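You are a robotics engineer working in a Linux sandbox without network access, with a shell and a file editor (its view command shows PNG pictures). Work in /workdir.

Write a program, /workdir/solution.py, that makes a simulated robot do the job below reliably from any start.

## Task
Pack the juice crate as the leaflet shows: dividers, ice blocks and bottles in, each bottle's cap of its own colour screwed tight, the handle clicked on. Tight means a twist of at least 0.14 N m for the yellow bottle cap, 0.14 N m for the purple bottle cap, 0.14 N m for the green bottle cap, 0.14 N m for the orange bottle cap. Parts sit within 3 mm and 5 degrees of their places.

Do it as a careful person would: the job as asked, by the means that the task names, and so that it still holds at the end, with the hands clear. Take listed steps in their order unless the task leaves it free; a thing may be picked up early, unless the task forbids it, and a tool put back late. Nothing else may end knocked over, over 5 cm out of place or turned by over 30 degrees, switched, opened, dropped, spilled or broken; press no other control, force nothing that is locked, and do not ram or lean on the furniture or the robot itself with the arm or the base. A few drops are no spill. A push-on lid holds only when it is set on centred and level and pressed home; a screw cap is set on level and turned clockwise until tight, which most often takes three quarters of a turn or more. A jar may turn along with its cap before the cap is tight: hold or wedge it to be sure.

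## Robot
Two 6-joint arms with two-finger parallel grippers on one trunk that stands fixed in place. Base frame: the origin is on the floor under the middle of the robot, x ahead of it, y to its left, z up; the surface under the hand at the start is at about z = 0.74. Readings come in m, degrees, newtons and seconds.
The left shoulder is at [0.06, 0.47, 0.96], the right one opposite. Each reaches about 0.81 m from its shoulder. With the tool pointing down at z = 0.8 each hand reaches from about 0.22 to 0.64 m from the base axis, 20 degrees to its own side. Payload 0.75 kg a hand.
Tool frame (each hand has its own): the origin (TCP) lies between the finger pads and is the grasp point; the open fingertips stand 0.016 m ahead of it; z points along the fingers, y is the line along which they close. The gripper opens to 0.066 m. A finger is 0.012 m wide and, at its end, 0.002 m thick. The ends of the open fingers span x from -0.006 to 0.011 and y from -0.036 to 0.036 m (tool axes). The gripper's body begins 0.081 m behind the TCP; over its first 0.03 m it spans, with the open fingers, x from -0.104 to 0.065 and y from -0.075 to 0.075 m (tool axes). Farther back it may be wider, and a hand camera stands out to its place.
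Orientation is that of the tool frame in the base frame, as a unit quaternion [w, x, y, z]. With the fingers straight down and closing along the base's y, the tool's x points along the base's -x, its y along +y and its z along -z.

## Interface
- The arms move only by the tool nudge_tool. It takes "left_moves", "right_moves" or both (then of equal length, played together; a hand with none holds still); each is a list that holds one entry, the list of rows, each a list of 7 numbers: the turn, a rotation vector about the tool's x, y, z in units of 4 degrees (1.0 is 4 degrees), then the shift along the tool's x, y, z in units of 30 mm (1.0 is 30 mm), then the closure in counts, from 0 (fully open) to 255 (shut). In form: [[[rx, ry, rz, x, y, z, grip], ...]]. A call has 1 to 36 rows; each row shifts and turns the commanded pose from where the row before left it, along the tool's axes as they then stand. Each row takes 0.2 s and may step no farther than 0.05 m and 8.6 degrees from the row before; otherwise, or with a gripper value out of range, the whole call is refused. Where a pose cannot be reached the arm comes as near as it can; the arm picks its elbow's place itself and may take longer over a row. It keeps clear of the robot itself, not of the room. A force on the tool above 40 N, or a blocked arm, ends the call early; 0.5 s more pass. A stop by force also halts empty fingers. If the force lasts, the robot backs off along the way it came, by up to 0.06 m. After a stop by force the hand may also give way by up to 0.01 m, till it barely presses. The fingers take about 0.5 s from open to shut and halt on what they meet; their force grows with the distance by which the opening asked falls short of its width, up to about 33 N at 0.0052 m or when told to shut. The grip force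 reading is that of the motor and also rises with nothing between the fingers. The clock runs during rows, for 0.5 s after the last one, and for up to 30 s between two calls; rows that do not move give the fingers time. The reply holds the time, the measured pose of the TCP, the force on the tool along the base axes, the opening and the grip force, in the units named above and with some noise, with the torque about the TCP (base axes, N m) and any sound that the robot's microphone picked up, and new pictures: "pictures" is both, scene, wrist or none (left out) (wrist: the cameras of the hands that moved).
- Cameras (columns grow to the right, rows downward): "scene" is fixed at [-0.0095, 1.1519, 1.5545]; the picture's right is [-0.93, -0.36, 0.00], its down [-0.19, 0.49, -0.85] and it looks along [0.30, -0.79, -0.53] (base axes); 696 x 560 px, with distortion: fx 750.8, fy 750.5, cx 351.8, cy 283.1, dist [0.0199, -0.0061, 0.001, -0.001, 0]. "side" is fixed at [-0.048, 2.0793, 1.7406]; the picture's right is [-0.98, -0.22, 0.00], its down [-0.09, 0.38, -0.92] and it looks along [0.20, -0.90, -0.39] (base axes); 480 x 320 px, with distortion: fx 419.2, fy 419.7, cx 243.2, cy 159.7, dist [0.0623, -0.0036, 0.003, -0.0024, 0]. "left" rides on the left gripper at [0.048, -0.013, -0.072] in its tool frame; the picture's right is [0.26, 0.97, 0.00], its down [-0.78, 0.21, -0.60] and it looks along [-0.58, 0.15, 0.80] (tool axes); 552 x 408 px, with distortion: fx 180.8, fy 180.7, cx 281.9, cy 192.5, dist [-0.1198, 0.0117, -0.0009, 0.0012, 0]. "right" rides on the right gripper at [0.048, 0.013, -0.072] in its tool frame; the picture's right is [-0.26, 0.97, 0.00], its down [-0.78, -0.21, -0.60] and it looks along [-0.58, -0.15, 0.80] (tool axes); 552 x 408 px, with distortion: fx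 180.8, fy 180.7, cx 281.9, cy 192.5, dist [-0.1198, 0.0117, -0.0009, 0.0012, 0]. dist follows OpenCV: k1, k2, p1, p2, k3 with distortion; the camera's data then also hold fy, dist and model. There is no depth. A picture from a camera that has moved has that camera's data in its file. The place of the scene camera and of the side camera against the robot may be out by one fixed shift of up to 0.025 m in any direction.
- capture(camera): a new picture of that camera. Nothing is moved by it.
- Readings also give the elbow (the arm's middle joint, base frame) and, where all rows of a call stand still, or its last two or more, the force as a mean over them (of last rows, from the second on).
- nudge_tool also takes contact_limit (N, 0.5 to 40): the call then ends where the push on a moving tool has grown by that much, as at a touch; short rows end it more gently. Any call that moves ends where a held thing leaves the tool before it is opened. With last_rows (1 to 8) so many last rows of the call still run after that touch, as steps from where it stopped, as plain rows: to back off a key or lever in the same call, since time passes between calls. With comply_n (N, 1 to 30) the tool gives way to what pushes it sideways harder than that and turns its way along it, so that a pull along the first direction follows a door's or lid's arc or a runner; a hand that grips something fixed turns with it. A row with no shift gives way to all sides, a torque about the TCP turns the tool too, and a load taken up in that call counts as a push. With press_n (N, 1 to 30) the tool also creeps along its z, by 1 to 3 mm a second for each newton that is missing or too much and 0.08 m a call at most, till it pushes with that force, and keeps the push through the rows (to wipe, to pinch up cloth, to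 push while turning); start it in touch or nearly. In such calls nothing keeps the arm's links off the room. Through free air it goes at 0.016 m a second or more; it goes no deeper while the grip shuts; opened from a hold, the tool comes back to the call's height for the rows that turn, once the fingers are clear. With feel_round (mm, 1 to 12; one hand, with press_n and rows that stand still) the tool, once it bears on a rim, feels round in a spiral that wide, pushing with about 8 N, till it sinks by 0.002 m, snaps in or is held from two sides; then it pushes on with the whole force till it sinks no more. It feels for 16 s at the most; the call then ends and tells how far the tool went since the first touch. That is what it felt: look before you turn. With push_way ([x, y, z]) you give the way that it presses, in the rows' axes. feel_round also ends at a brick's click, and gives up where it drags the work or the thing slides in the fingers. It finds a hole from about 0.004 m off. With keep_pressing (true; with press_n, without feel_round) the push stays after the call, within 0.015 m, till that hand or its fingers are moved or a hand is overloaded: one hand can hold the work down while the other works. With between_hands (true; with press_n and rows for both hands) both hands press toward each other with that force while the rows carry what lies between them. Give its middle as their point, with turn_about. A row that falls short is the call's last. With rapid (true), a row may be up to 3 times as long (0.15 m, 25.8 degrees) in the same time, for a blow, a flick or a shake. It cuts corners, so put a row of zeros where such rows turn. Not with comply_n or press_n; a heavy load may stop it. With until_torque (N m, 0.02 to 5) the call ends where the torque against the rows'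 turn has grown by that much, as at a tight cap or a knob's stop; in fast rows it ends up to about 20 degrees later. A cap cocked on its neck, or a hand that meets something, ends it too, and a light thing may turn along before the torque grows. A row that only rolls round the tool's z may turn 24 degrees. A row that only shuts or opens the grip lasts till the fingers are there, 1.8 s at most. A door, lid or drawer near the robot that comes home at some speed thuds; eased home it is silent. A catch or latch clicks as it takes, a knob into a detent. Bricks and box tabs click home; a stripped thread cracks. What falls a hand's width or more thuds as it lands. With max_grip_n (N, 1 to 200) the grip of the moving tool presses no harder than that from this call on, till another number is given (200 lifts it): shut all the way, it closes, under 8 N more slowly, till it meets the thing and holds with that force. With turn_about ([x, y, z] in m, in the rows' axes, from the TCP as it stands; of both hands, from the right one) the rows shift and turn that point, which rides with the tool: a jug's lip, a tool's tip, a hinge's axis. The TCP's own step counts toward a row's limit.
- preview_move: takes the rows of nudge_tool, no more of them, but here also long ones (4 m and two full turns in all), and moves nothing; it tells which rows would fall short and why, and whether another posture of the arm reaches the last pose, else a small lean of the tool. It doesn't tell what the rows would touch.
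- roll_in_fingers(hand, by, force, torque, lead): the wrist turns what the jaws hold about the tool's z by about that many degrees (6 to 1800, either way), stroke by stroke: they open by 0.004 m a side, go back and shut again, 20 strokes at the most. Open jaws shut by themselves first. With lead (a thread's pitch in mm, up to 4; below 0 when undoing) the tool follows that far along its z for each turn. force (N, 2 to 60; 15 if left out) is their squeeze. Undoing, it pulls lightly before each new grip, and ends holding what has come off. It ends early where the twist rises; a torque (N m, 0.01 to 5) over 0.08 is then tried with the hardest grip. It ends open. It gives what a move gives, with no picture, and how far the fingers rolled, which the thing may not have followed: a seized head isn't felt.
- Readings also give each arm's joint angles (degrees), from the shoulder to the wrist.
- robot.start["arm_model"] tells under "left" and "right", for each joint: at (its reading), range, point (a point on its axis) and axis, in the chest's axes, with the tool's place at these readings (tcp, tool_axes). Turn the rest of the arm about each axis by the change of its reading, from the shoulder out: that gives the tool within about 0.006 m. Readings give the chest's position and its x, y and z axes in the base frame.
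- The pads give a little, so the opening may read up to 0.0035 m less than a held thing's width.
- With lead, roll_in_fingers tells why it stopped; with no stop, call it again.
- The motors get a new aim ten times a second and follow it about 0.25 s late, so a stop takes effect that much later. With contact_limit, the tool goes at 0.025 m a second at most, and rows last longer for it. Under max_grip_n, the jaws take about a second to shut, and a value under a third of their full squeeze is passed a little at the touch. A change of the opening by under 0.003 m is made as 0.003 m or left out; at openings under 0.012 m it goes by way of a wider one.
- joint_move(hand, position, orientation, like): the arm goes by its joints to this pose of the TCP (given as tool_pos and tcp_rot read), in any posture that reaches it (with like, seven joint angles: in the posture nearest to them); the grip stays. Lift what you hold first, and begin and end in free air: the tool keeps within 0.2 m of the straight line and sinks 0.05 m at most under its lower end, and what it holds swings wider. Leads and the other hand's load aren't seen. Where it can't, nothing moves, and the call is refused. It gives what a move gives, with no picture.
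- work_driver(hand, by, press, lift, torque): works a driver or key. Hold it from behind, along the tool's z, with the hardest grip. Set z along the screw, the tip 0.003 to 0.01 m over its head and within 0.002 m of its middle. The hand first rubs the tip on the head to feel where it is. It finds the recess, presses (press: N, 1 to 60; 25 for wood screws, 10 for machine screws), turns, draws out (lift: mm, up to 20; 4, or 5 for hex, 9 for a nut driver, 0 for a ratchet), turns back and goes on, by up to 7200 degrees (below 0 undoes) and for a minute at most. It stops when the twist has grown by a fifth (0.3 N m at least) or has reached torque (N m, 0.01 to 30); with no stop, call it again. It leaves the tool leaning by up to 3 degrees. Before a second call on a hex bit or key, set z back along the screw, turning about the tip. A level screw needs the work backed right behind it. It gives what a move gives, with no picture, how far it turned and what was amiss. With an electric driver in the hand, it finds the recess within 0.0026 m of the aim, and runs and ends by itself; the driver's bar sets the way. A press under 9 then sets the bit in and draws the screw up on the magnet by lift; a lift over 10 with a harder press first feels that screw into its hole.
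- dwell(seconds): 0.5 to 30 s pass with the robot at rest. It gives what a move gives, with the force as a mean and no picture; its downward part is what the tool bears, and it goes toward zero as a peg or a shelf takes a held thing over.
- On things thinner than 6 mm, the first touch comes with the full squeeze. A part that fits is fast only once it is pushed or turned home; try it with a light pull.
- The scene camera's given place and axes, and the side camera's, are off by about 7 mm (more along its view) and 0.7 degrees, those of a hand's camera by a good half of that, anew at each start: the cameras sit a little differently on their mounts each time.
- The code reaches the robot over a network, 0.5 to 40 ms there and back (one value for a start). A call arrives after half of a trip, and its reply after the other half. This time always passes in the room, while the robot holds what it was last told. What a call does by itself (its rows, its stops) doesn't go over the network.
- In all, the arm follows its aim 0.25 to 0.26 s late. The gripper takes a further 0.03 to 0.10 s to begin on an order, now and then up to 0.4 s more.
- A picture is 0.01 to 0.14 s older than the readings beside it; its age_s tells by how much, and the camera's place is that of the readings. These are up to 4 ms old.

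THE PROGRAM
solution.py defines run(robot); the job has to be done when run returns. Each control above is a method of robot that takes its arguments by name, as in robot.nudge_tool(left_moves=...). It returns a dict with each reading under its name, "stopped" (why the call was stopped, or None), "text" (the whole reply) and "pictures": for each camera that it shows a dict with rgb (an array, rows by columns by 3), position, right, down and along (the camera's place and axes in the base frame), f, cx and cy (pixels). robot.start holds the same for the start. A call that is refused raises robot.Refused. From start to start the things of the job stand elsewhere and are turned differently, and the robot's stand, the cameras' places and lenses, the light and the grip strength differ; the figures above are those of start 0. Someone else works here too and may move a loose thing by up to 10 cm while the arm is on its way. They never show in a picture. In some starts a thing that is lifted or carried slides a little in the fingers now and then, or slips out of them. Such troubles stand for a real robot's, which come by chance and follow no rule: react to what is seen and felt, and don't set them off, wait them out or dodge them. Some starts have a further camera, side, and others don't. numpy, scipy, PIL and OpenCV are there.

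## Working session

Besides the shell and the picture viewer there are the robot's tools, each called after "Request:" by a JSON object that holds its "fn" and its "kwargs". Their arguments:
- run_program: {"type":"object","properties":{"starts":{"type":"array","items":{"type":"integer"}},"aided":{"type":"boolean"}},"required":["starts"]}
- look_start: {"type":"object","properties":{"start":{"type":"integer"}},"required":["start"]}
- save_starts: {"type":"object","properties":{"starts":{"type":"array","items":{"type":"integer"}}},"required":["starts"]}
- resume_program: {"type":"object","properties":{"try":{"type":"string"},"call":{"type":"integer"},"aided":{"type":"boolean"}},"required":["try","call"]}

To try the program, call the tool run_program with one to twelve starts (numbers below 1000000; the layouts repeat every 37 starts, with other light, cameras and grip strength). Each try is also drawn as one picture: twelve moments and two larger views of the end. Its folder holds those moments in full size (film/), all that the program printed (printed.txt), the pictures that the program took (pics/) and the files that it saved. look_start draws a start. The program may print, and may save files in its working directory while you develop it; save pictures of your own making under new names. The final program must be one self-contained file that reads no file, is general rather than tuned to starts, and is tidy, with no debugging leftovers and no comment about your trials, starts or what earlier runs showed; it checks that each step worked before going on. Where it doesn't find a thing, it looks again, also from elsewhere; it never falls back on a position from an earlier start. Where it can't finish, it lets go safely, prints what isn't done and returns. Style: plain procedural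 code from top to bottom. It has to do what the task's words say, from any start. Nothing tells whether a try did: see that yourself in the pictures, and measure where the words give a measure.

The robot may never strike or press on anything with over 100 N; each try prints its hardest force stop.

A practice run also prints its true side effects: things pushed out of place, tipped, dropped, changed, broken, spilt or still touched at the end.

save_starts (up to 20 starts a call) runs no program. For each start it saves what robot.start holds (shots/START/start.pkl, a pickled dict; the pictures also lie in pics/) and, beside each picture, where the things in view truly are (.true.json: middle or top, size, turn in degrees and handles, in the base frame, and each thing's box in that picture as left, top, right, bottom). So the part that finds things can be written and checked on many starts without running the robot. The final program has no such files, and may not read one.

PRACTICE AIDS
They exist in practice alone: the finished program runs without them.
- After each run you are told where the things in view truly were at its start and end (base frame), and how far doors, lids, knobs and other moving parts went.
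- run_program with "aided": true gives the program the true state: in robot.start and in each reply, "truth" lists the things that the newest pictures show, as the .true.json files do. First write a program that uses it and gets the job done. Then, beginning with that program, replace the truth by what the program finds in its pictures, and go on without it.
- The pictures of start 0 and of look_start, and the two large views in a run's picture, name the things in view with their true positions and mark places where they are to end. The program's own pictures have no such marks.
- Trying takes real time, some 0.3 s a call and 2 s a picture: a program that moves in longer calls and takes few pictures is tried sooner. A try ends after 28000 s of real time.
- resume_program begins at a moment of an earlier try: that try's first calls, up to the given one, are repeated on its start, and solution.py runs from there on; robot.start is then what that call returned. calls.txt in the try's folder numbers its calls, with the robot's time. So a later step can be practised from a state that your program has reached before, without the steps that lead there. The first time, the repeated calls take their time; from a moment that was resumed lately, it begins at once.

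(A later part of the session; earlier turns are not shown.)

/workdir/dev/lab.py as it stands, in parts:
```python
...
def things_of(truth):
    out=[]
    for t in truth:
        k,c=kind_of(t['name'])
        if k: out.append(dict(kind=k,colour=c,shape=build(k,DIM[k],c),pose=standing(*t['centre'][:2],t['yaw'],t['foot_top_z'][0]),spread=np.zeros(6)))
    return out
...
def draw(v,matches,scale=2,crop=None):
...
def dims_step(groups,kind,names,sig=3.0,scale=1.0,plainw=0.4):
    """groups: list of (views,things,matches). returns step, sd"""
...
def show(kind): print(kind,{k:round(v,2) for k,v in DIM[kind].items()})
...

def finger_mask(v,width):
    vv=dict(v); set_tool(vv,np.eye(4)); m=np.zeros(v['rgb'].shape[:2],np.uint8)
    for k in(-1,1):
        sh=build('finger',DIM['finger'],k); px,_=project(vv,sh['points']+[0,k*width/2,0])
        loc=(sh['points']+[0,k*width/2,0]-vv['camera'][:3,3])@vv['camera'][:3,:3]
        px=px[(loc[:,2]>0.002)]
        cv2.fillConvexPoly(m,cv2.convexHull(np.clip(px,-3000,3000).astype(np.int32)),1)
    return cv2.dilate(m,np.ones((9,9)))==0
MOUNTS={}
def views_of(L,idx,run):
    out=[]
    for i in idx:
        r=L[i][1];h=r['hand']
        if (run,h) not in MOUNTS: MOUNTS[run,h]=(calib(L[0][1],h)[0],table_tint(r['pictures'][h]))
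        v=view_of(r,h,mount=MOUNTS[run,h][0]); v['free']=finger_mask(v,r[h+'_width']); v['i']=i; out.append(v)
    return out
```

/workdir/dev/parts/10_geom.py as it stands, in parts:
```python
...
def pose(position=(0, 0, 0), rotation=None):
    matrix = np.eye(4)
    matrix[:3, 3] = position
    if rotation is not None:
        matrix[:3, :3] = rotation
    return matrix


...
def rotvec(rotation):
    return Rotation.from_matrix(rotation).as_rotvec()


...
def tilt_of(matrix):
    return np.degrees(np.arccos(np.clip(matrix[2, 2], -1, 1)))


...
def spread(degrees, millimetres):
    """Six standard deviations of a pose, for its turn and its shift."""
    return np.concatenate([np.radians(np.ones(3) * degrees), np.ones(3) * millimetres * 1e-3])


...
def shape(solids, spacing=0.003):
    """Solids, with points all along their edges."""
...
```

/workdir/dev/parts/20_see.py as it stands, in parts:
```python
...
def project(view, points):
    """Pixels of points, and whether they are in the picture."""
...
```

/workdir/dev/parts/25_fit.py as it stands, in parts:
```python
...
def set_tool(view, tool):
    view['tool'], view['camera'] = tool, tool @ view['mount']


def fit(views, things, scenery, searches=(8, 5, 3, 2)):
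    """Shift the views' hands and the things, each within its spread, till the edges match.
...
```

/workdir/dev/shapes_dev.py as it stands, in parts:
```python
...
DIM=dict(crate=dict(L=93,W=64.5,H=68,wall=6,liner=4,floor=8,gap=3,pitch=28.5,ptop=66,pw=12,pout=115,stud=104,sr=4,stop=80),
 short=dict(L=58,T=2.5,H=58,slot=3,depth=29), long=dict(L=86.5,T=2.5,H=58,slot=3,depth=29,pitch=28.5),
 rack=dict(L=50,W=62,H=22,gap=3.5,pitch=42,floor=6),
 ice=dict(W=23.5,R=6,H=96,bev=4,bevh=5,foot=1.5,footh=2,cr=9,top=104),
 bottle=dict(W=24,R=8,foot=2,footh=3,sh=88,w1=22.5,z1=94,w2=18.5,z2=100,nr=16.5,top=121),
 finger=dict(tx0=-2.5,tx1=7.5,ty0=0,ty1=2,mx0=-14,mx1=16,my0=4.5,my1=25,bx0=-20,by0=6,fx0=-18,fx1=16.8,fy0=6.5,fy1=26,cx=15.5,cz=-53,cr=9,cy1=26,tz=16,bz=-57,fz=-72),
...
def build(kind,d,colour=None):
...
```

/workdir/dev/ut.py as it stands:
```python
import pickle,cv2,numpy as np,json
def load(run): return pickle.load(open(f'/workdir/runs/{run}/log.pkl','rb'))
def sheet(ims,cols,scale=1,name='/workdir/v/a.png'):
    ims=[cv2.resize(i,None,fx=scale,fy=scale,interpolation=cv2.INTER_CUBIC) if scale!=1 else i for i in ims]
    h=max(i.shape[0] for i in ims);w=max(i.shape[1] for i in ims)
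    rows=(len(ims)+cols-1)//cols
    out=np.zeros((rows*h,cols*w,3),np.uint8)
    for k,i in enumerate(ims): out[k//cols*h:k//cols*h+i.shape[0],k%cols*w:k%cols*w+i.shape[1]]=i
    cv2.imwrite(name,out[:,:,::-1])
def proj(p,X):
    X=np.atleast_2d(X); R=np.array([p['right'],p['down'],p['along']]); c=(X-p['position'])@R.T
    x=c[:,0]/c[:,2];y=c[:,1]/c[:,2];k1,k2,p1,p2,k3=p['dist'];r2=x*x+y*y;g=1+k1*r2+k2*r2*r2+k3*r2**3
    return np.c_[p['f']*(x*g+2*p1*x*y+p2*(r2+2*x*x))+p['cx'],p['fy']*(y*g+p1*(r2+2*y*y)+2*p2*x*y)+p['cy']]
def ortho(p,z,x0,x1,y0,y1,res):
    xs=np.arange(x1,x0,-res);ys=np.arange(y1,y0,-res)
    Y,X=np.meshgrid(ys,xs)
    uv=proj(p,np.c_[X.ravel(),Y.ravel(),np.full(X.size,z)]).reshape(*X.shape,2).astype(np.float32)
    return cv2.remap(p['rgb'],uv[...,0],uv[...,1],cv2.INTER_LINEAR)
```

View /workdir/v/a.png

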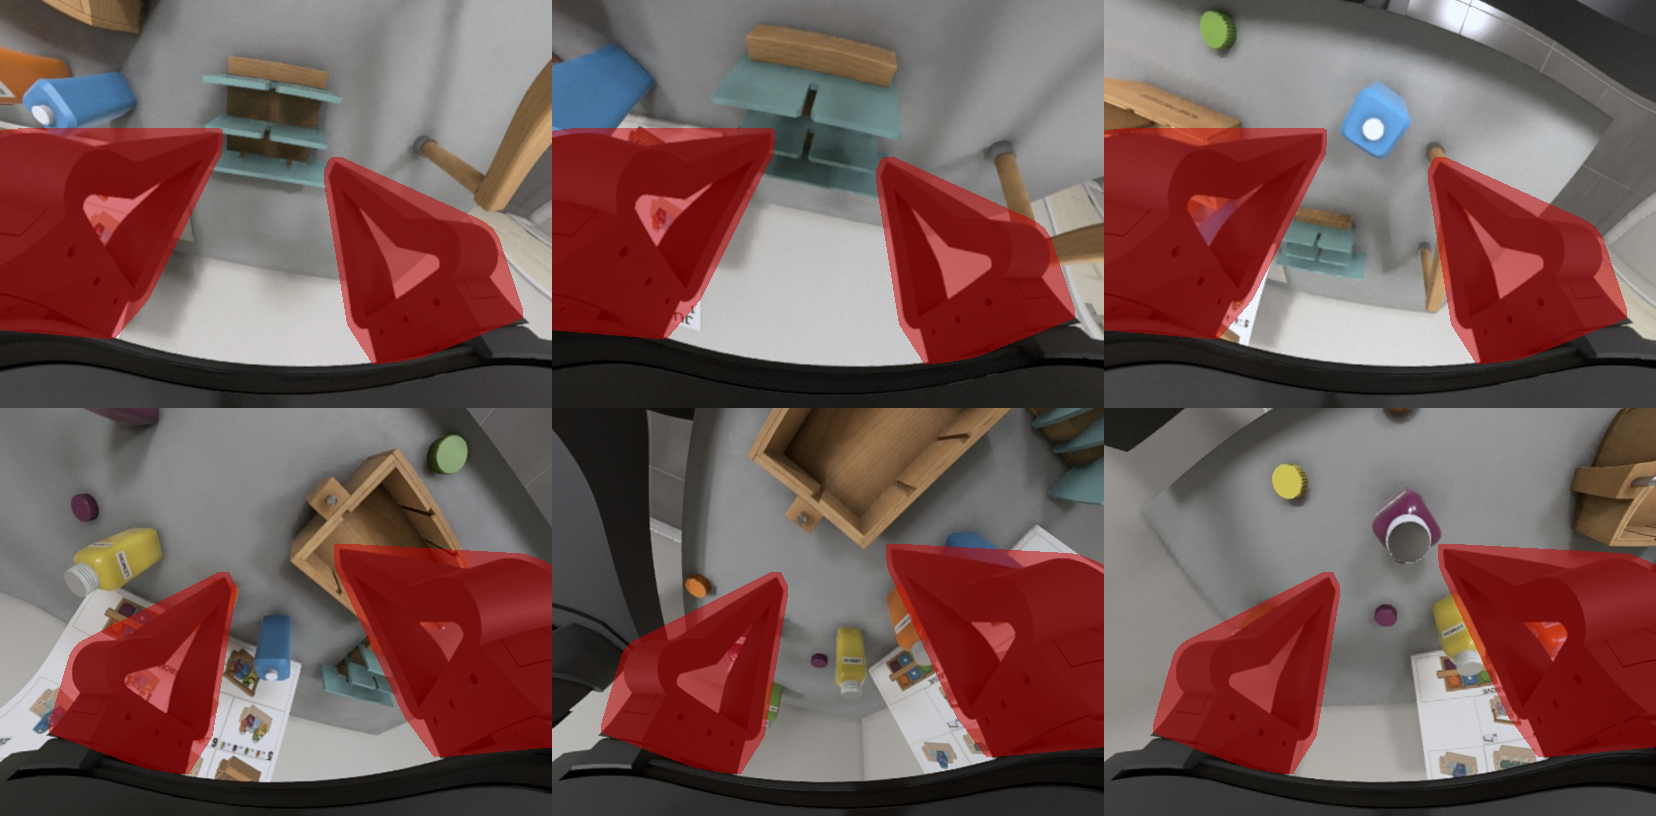

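```bash
cd /workdir/dev; python - <<'E'
s=open('lab.py').read()
a=s.index('def finger_mask');b=s.index('MOUNTS={}')
s=s[:a]+'''def finger_mask(v,width):
    vv=dict(v); set_tool(vv,np.eye(4)); m=np.zeros(v['rgb'].shape[:2],np.uint8)
    for k in(-1,1):
        for so in build('finger',DIM['finger'],k)['solids']:
            px,_=project(vv,shape([so])['points']+[0,k*width/2,0])
            cv2.fillConvexPoly(m,cv2.convexHull(np.clip(px,-3000,3000).astype(np.int32)),1)
    m[315:]=1
    return cv2.dilate(m,np.ones((7,7)))==0
'''+s[b:]
open('lab.py','w').write(s)
E
cat > t1.py <<'E'
from lab import *
L=load('003_start15')
truth=json.load(open('/workdir/runs/003_start15/truth_end.json')) if False else None
T={}
for i in range(63,89):
    for t in (L[i][1].get('truth') or []): T[(t['name'],round(t['centre'][0],1) if t['name'] in('ice block',) else (round(t['centre'][0],2) if 'short' in t['name'] else 0))]=t
for i in [0]:
    for t in L[i][1]['truth']: T.setdefault((t['name'],round(t['centre'][0],1) if t['name'] in('ice block',) else (round(t['centre'][0],2) if 'short' in t['name'] else 0)),t)
for t in T.values(): print(t['name'],t['centre'],t['yaw'])
pickle.dump(list(T.values()),open('truth15b.pkl','wb'))
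G=[]
for idx,tr in ((range(41,48),L[0][1]['truth']),(range(49,59),L[0][1]['truth']),(list(range(63,74))+list(range(75,82))+[83,84],list(T.values()))):
    th=things_of(tr)
    for v in views_of(L,idx,'a'):
        set_tool(v,pose(v['tool'][:3,3],cv2.Rodrigues(np.radians([-2.3,0.3,-1.7])*(v['hand']=='left'))[0]@v['tool'][:3,:3]))
        m=fit([v],th,th,(20,14,10,6,4,3))
        print(v['i'],np.degrees(rotvec(v['tool'][:3,:3]@v['read'][:3,:3].T)),(v['tool'][:3,3]-v['read'][:3,3])*1e3,[(t['kind'],round(t['support'],2)) for t in th if t['seen']>8])
        G.append(([v],th,m))
pickle.dump([(g[0][0]['i'],g[0][0]['tool']) for g in G],open('tools15.pkl','wb'))
sheet([draw(g[0][0],g[2],2,(60,0,500,260)) for g in G if g[0][0]['i'] in(41,45,50,56,64,69)],2)
E
python t1.py
```

```text
juice crate [0.383, 0.03, 0.78] -101.0
short divider [0.518, 0.181, 0.775] -86.0
short divider [0.56, 0.184, 0.775] -86.0
long divider [0.602, 0.187, 0.775] -86.0
ice block [0.565, -0.023, 0.792] -146.0
ice block [0.302, 0.235, 0.792] 70.0
lemon juice bottle [0.529, -0.26, 0.8] 24.0
beetroot juice bottle [0.361, -0.303, 0.8] -68.0
apple juice bottle [0.467, -0.596, 0.8] 175.0
carrot juice bottle [0.552, -0.127, 0.8] 4.0
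yellow bottle cap [0.285, -0.425, 0.748] -3.0
purple bottle cap [0.516, -0.369, 0.748] -91.0
green bottle cap [0.251, 0.021, 0.748] 37.0
orange bottle cap [0.24, -0.278, 0.748] -131.0
carrying handle [0.437, 0.351, 0.804] 18.0
juice crate leaflet [0.734, -0.138, 0.873] -89.0
divider rack [0.56, 0.184, 0.751] -86.0
41 [-2.42  0.54 -1.2 ] [-1.69 -0.83  2.12] [('crate', np.float64(0.71)), ('short', np.float64(0.96)), ('short', np.float64(0.93)), ('long', np.float64(0.96)), ('ice', np.float64(0.72)), ('bottle', np.float64(1.0)), ('handle', np.float64(0.65)), ('rack', np.float64(0.95))]
42 [-2.85  0.44 -1.35] [-1.6   0.4   1.48] [('crate', np.float64(0.8)), ('short', np.float64(0.58)), ('short', np.float64(0.95)), ('long', np.float64(0.94)), ('rack', np.float64(0.74))]
43 [-2.26  0.22 -1.27] [-1.21 -1.23  1.53] [('short', np.float64(1.0)), ('short', np.float64(0.93)), ('long', np.float64(0.94)), ('ice', np.float64(0.73)), ('handle', np.float64(0.58)), ('rack', np.float64(0.94))]
44 [-2.33  0.49 -1.29] [-1.54 -0.22  1.61] [('crate', np.float64(0.76)), ('short', np.float64(0.9)), ('short', np.float64(0.88)), ('long', np.float64(0.96)), ('ice', np.float64(0.88)), ('cap', np.float64(0.92)), ('handle', np.float64(0.74)), ('rack', np.float64(0.79))]
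45 [-1.04  1.43  0.02] [-1.16  2.97  0.97] [('short', np.float64(0.71)), ('short', np.float64(0.86)), ('long', np.float64(0.49)), ('ice', np.float64(0.76)), ('handle', np.float64(0.84)), ('rack', np.float64(0.98))]
46 [-1.31 -0.25  0.05] [1.05 4.77 2.2 ] [('crate', np.float64(0.48)), ('short', np.float64(0.83)), ('short', np.float64(0.79)), ('long', np.float64(0.91)), ('ice', np.float64(0.9)), ('bottle', np.float64(1.0)), ('rack', np.float64(0.77))]
47 [-1.86 -0.73  0.19] [3.16 4.   4.3 ] [('crate', np.float64(0.91)), ('short', np.float64(0.93)), ('short', np.float64(0.94)), ('long', np.float64(0.95)), ('ice', np.float64(0.48)), ('rack', np.float64(0.91))]
49 [-2.83  1.17 -1.06] [ 6.13 -0.75  3.41] [('crate', np.float64(0.78)), ('long', np.float64(0.68)), ('ice', np.float64(1.0)), ('ice', np.float64(0.95)), ('bottle', np.float64(1.0)), ('handle', np.float64(0.84)), ('rack', np.float64(0.93))]
50 [-2.19 -0.19 -0.55] [-1.73 -3.27  3.29] [('crate', np.float64(0.96)), ('short', np.float64(0.69)), ('short', np.float64(0.74)), ('long', np.float64(0.74)), ('ice', np.float64(0.79)), ('ice', np.float64(0.58)), ('bottle', np.float64(0.61)), ('bottle', np.float64(0.59)), ('handle', np.float64(0.84)), ('rack', np.float64(0.9))]
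51 [-2.24  0.46 -0.59] [ 0.34 -2.37  4.31] [('crate', np.float64(0.85)), ('short', np.float64(0.83)), ('short', np.float64(0.78)), ('long', np.float64(0.9)), ('ice', np.float64(0.68)), ('bottle', np.float64(0.71)), ('bottle', np.float64(0.45)), ('bottle', np.float64(1.0)), ('bottle', np.float64(0.68)), ('cap', np.float64(0.99)), ('cap', np.float64(0.84)), ('handle', np.float64(0.84)), ('rack', np.float64(0.87))]
52 [-1.9  -1.34  0.13] [2.47 0.75 6.63] [('crate', np.float64(0.67)), ('short', np.float64(0.79)), ('short', np.float64(0.79)), ('long', np.float64(0.67)), ('ice', np.float64(0.7)), ('bottle', np.float64(0.57)), ('bottle', np.float64(0.35)), ('bottle', np.float64(0.65)), ('bottle', np.float64(0.61)), ('cap', np.float64(0.86)), ('handle', np.float64(0.84)), ('rack', np.float64(0.86))]
53 [-2.74 -0.96 -0.44] [ 4.01 -1.36  3.55] [('crate', np.float64(0.62)), ('short', np.float64(0.83)), ('short', np.float64(0.83)), ('long', np.float64(0.91)), ('ice', np.float64(0.72)), ('bottle', np.float64(0.37)), ('bottle', np.float64(0.58)), ('cap', np.float64(0.93)), ('cap', np.float64(0.95)), ('handle', np.float64(0.84)), ('rack', np.float64(0.84))]
54 [-2.56 -0.8  -0.68] [-2.68 -3.19 -0.84] [('short', np.float64(0.87)), ('short', np.float64(0.79)), ('long', np.float64(0.97)), ('handle', np.float64(0.66)), ('rack', np.float64(0.84))]
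55 [-2.12  0.88 -0.15] [-3.12 -1.77  2.33] [('crate', np.float64(0.94)), ('short', np.float64(0.8)), ('long', np.float64(0.84)), ('ice', np.float64(0.74)), ('cap', np.float64(0.52)), ('handle', np.float64(0.81)), ('rack', np.float64(0.83))]
56 [-2.38  0.99 -0.06] [-2.06 -1.45  0.14] [('crate', np.float64(0.8)), ('short', np.float64(0.92)), ('long', np.float64(0.93)), ('ice', np.float64(0.85)), ('ice', np.float64(0.52)), ('bottle', np.float64(0.54)), ('bottle', np.float64(0.79)), ('bottle', np.float64(0.78)), ('cap', np.float64(0.87)), ('handle', np.float64(0.85)), ('rack', np.float64(1.0))]
57 [-2.23  1.03 -0.15] [-2.31 -0.95  1.18] [('crate', np.float64(0.77)), ('short', np.float64(0.75)), ('short', np.float64(0.78)), ('long', np.float64(0.7)), ('ice', np.float64(0.66)), ('bottle', np.float64(0.7)), ('bottle', np.float64(0.57)), ('bottle', np.float64(0.55)), ('cap', np.float64(0.95)), ('cap', np.float64(0.96)), ('cap', np.float64(0.83)), ('cap', np.float64(0.93)), ('handle', np.float64(0.8)), ('rack', np.float64(0.81))]
58 [-1.98  1.4  -0.22] [-1.65 -0.66  1.88] [('crate', np.float64(0.75)), ('short', np.float64(0.76)), ('ice', np.float64(0.91)), ('ice', np.float64(0.76)), ('bottle', np.float64(0.51)), ('cap', np.float64(0.93)), ('handle', np.float64(0.7)), ('rack', np.float64(0.94))]
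63 [-2.6   0.17 -1.83] [ 2.91 -4.62  1.54] [('crate', np.float64(0.87)), ('short', np.float64(0.71)), ('long', np.float64(0.58)), ('ice', np.float64(0.69)), ('bottle', np.float64(0.56)), ('bottle', np.float64(0.46)), ('bottle', np.float64(0.92)), ('cap', np.float64(0.65)), ('cap', np.float64(0.34)), ('rack', np.float64(0.82))]
64 [-2.51  0.4  -1.73] [ 2.42 -4.49  1.56] [('crate', np.float64(0.82)), ('short', np.float64(0.75)), ('long', np.float64(0.56)), ('ice', np.float64(0.68)), ('bottle', np.float64(0.59)), ('bottle', np.float64(1.0)), ('cap', np.float64(0.69)), ('cap', np.float64(0.35)), ('rack', np.float64(0.76))]
65 [-2.81  0.19 -1.97] [ 2.44 -4.19  1.35] [('crate', np.float64(0.87)), ('short', np.float64(0.73)), ('short', np.float64(0.58)), ('long', np.float64(0.52)), ('ice', np.float64(0.59)), ('bottle', np.float64(1.0)), ('bottle', np.float64(0.63)), ('handle', np.float64(0.73)), ('rack', np.float64(0.68))]
66 [-2.69  0.23 -1.91] [ 2.18 -4.58  1.7 ] [('crate', np.float64(0.84)), ('short', np.float64(0.87)), ('short', np.float64(0.71)), ('ice', np.float64(0.61)), ('ice', np.float64(0.62)), ('bottle', np.float64(0.56)), ('handle', np.float64(0.66)), ('rack', np.float64(0.85))]
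67 [-2.64 -0.05 -2.09] [ 2.23 -5.35  1.05] [('crate', np.float64(0.87)), ('short', np.float64(0.81)), ('long', np.float64(0.8)), ('ice', np.float64(0.66)), ('ice', np.float64(0.72)), ('bottle', np.float64(0.69)), ('cap', np.float64(0.79)), ('cap', np.float64(0.7)), ('handle', np.float64(0.73)), ('rack', np.float64(0.78))]
68 [-2.87  0.09 -1.96] [ 2.26 -4.72  1.83] [('crate', np.float64(0.86)), ('short', np.float64(0.89)), ('long', np.float64(0.89)), ('ice', np.float64(0.57)), ('ice', np.float64(0.86)), ('bottle', np.float64(0.84)), ('handle', np.float64(0.66)), ('rack', np.float64(0.84))]
69 [-2.48 -0.13 -1.84] [ 3.83 -4.8   0.92] [('crate', np.float64(0.77)), ('long', np.float64(0.71)), ('ice', np.float64(0.95)), ('bottle', np.float64(0.6)), ('bottle', np.float64(0.94)), ('bottle', np.float64(0.74)), ('cap', np.float64(0.91)), ('cap', np.float64(0.81)), ('rack', np.float64(0.91))]
70 [-2.28 -0.13 -1.64] [ 3.04 -4.52  1.02] [('crate', np.float64(0.81)), ('ice', np.float64(0.95)), ('bottle', np.float64(0.61)), ('bottle', np.float64(1.0)), ('bottle', np.float64(0.67)), ('cap', np.float64(0.66)), ('cap', np.float64(0.82))]
71 [-1.58  0.13 -1.39] [ 1.52 -1.56 -0.68] [('crate', np.float64(0.57)), ('long', np.float64(0.63)), ('ice', np.float64(0.72)), ('ice', np.float64(0.7)), ('bottle', np.float64(0.63)), ('bottle', np.float64(0.66)), ('cap', np.float64(0.86))]
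72 [-1.44  1.52 -0.34] [-0.94 -3.35 -3.1 ] [('crate', np.float64(0.87)), ('short', np.float64(0.69)), ('short', np.float64(0.86)), ('long', np.float64(0.91)), ('ice', np.float64(0.86)), ('bottle', np.float64(0.78)), ('bottle', np.float64(0.97)), ('cap', np.float64(0.73)), ('handle', np.float64(0.88)), ('rack', np.float64(0.84))]
73 [-2.03  1.74 -0.45] [-3.16 -3.44 -3.19] [('crate', np.float64(0.82)), ('short', np.float64(0.73)), ('short', np.float64(0.82)), ('long', np.float64(0.99)), ('ice', np.float64(0.67)), ('ice', np.float64(0.61)), ('bottle', np.float64(0.46)), ('cap', np.float64(0.83)), ('handle', np.float64(0.92)), ('rack', np.float64(0.81))]
75 [-2.9   0.54 -1.42] [ 0.1  -2.84  1.53] [('crate', np.float64(0.76)), ('bottle', np.float64(0.73)), ('bottle', np.float64(0.61)), ('bottle', np.float64(1.0)), ('cap', np.float64(0.74)), ('cap', np.float64(0.66))]
76 [-2.49  0.84 -1.14] [ 0.78 -4.41  0.11] [('long', np.float64(0.92)), ('ice', np.float64(0.83)), ('bottle', np.float64(0.77)), ('bottle', np.float64(0.51)), ('bottle', np.float64(0.77)), ('bottle', np.float64(0.66)), ('cap', np.float64(0.9)), ('cap', np.float64(0.6)), ('rack', np.float64(0.75))]
77 [-2.49  0.88 -1.09] [ 1.57 -5.25  0.08] [('crate', np.float64(0.86)), ('ice', np.float64(1.0)), ('ice', np.float64(0.97)), ('bottle', np.float64(0.76)), ('bottle', np.float64(0.5)), ('cap', np.float64(0.51)), ('cap', np.float64(0.65)), ('cap', np.float64(1.0)), ('cap', np.float64(0.89)), ('rack', np.float64(0.82))]
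78 [-2.87  0.54 -1.32] [ 0.91 -2.1  -0.3 ] [('bottle', np.float64(0.86)), ('bottle', np.float64(0.51)), ('bottle', np.float64(0.52)), ('bottle', np.float64(0.86)), ('cap', np.float64(0.92)), ('cap', np.float64(0.54))]
79 [-0.98  0.18 -1.51] [ 5.54 -1.85  2.9 ] [('crate', np.float64(0.68)), ('long', np.float64(0.86)), ('ice', np.float64(0.7)), ('bottle', np.float64(0.62)), ('bottle', np.float64(0.39)), ('bottle', np.float64(0.7)), ('bottle', np.float64(0.97)), ('cap', np.float64(0.75)), ('cap', np.float64(0.75)), ('rack', np.float64(0.73))]
80 [-2.73  0.57 -1.74] [-0.96 -1.8  -0.14] [('ice', np.float64(0.62)), ('bottle', np.float64(0.74)), ('bottle', np.float64(0.55)), ('bottle', np.float64(0.63)), ('cap', np.float64(0.84))]
81 [-1.28  0.79 -1.27] [ 2.7  -0.39 -0.49] [('ice', np.float64(0.47)), ('bottle', np.float64(0.68)), ('bottle', np.float64(0.76)), ('bottle', np.float64(0.63)), ('cap', np.float64(0.74))]
83 [-2.27  1.44 -0.52] [-0.01 -0.61  0.88] [('bottle', np.float64(0.74)), ('bottle', np.float64(0.76)), ('cap', np.float64(0.5)), ('cap', np.float64(1.0)), ('cap', np.float64(0.78))]
84 [-2.28  1.58 -0.27] [-0.13 -0.05  1.27] [('bottle', np.float64(0.74)), ('cap', np.float64(0.46)), ('cap', np.float64(0.98)), ('cap', np.float64(1.0))]
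```

View /workdir/v/a.png

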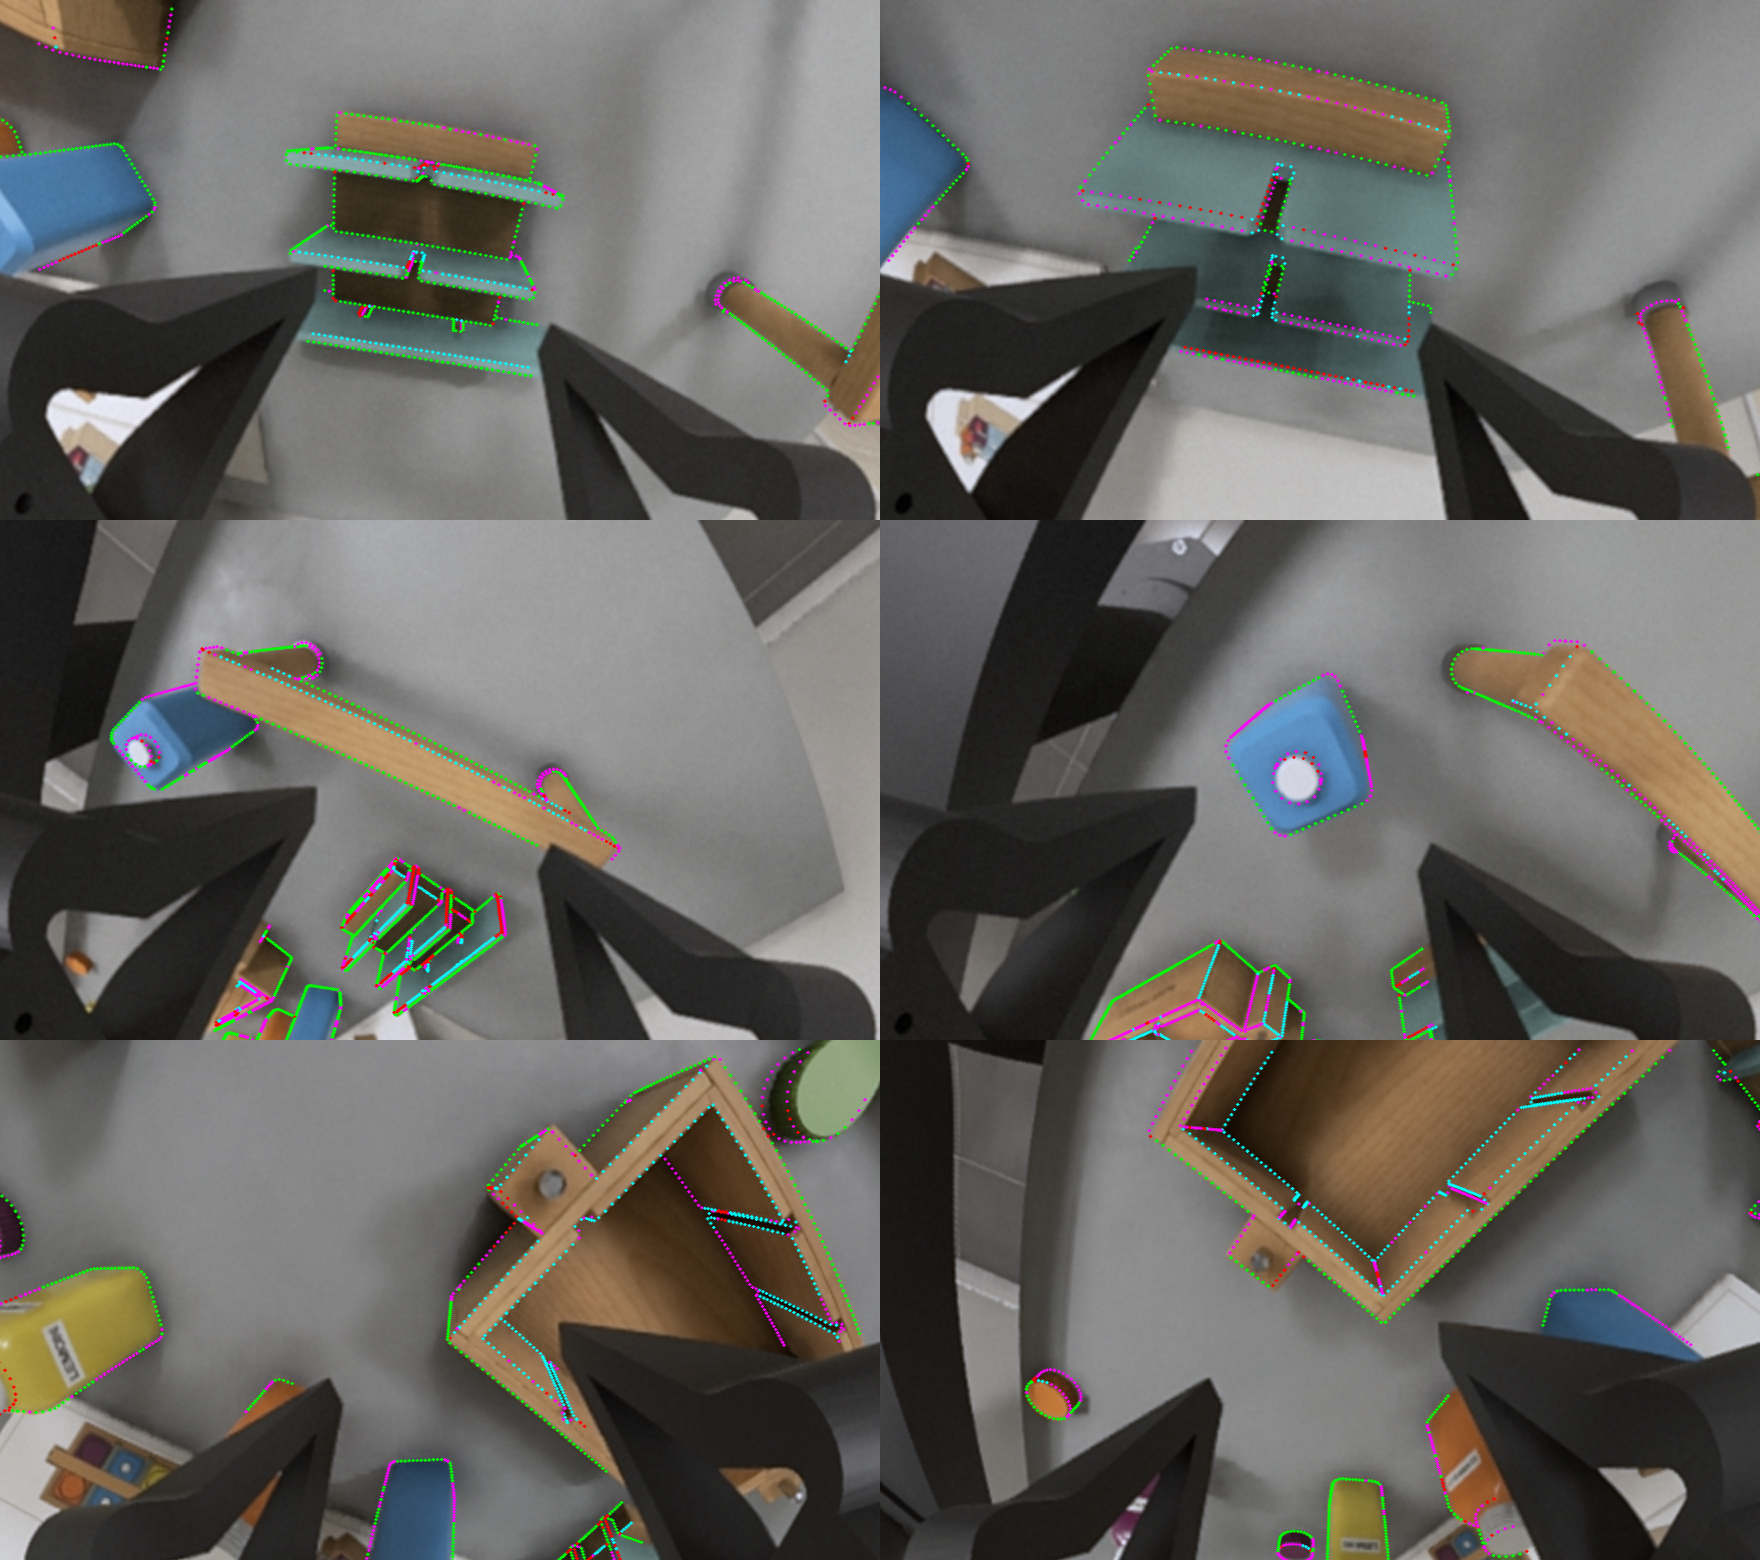

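```bash
cd /workdir/dev; cat > t2.py <<'E'
from lab import *
L=load('003_start15')
T2=pickle.load(open('truth15b.pkl','rb')); tools=dict(pickle.load(open('tools15.pkl','rb')))
G=[]
for idx,tr in ((list(range(41,48))+list(range(49,59)),L[0][1]['truth']),(list(range(63,74))+list(range(75,82))+[83,84],T2)):
    th=things_of(tr)
    for t in th:
        t['spread']=spread((0,0,0.5),(0.5,0.5,0))
        if t['kind'] in('short','long'): t['spread']=spread((2,0,0.5),(0.5,0.5,0))
        if t['kind']=='cap' and t['colour']=='green': t['spread']=spread(0,(10,10,0))
    V=views_of(L,idx,'a')
    for v in V: set_tool(v,tools[v['i']])
    G.append([V,th,None])
NAMES=dict(crate='L W H floor gap pitch ptop pw pout liner'.split(),short='L T H slot'.split(),long='L T H slot pitch'.split(),rack='L W H'.split(),ice='W R H bev bevh cr top'.split(),bottle='W R sh w1 z1 w2 z2 nr top'.split(),cap='R H'.split(),handle='L W top under leg lr fh'.split())
for it in range(5):
    for g in G: g[2]=fit(g[0],g[1],g[1],(4,3) if it<2 else (3,))
    for k,n in NAMES.items():
        st,sd,rms=dims_step(G,k,n)
        if it==4: show(k); print('  ',st,sd,round(rms,2))
        for g in G: g[2]=[m for m in g[2] if m[1]['kind']!=k]
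for g in G: g[2]=fit(g[0],g[1],g[1],(3,))
pickle.dump(DIM,open('dim2.pkl','wb'))
pickle.dump([(v['i'],v['tool']) for g in G for v in g[0]],open('tools15b.pkl','wb'))
print([(t['kind'],round(tilt_of(t['pose']),1)) for t in G[0][1] if t['kind'] in('short','long')])
sheet([draw(v,g[2],3,(130,0,430,200)) for g in G for v in g[0] if v['i'] in(45,56,64,75,79,84)],2)
E
time python t2.py
```

```text
crate {'L': 93.41, 'W': 64.68, 'H': 65.86, 'wall': 6, 'liner': 3.9, 'floor': 7.66, 'gap': 3.0, 'pitch': 28.65, 'ptop': 65.87, 'pw': 13.81, 'pout': 115.6, 'stud': 104, 'sr': 4, 'stop': 80}
   [ 0.02  0.02 -0.04 -0.02  0.    0.   -0.01  0.04  0.01  0.01] [0.09 0.05 0.08 0.22 0.1  0.11 0.15 0.05 0.11 0.04] 0.63
short {'L': 58.16, 'T': 2.58, 'H': 58.28, 'slot': 3.13, 'depth': 29}
   [ 0.05  0.   -0.05  0.  ] [0.07 0.02 0.1  0.07] 0.68
long {'L': 86.86, 'T': 2.58, 'H': 57.38, 'slot': 3.03, 'depth': 29, 'pitch': 28.6}
   [ 0.09  0.01 -0.08  0.    0.  ] [0.1  0.05 0.15 0.21 0.22] 0.66
rack {'L': 50.16, 'W': 62.44, 'H': 21.14, 'gap': 3.5, 'pitch': 42, 'floor': 6}
   [ 0.05  0.07 -0.07] [0.07 0.08 0.13] 0.57
ice {'W': 23.53, 'R': 10.04, 'H': 97.22, 'bev': 4.83, 'bevh': 4.66, 'foot': 1.5, 'footh': 2, 'cr': 8.07, 'top': 103.25}
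   [ 0.01  0.05  0.04  0.02 -0.05  0.01  0.02] [0.06 0.23 0.16 0.24 0.23 0.06 0.17] 0.54
bottle {'W': 23.76, 'R': 9.29, 'foot': 2, 'footh': 3, 'sh': 89.69, 'w1': 22.03, 'z1': 97.44, 'w2': 16.06, 'z2': 104.49, 'nr': 16.0, 'top': 121.82}
   [-0.01  0.02 -0.06 -0.08  0.29 -0.09  0.03 -0.02 -0.09] [0.06 0.21 0.4  0.15 0.35 0.49 0.14 0.05 0.17] 0.58
cap {'R': 19.55, 'H': 15.56}
   [-0.  0.] [0.06 0.15] 0.52
handle {'L': 115.98, 'W': 10.28, 'top': 128.33, 'under': 110.89, 'leg': 105.98, 'lr': 9.75, 'fr': 12, 'fh': 15.96}
   [0.07 0.01 0.06 0.04 0.08 0.   0.27] [0.75 0.08 1.36 1.38 0.67 0.07 1.64] 0.55
[('short', np.float64(0.6)), ('short', np.float64(0.2)), ('long', np.float64(0.5))]
real	0m20.722s
user	0m32.189s
sys	0m0.490s
```

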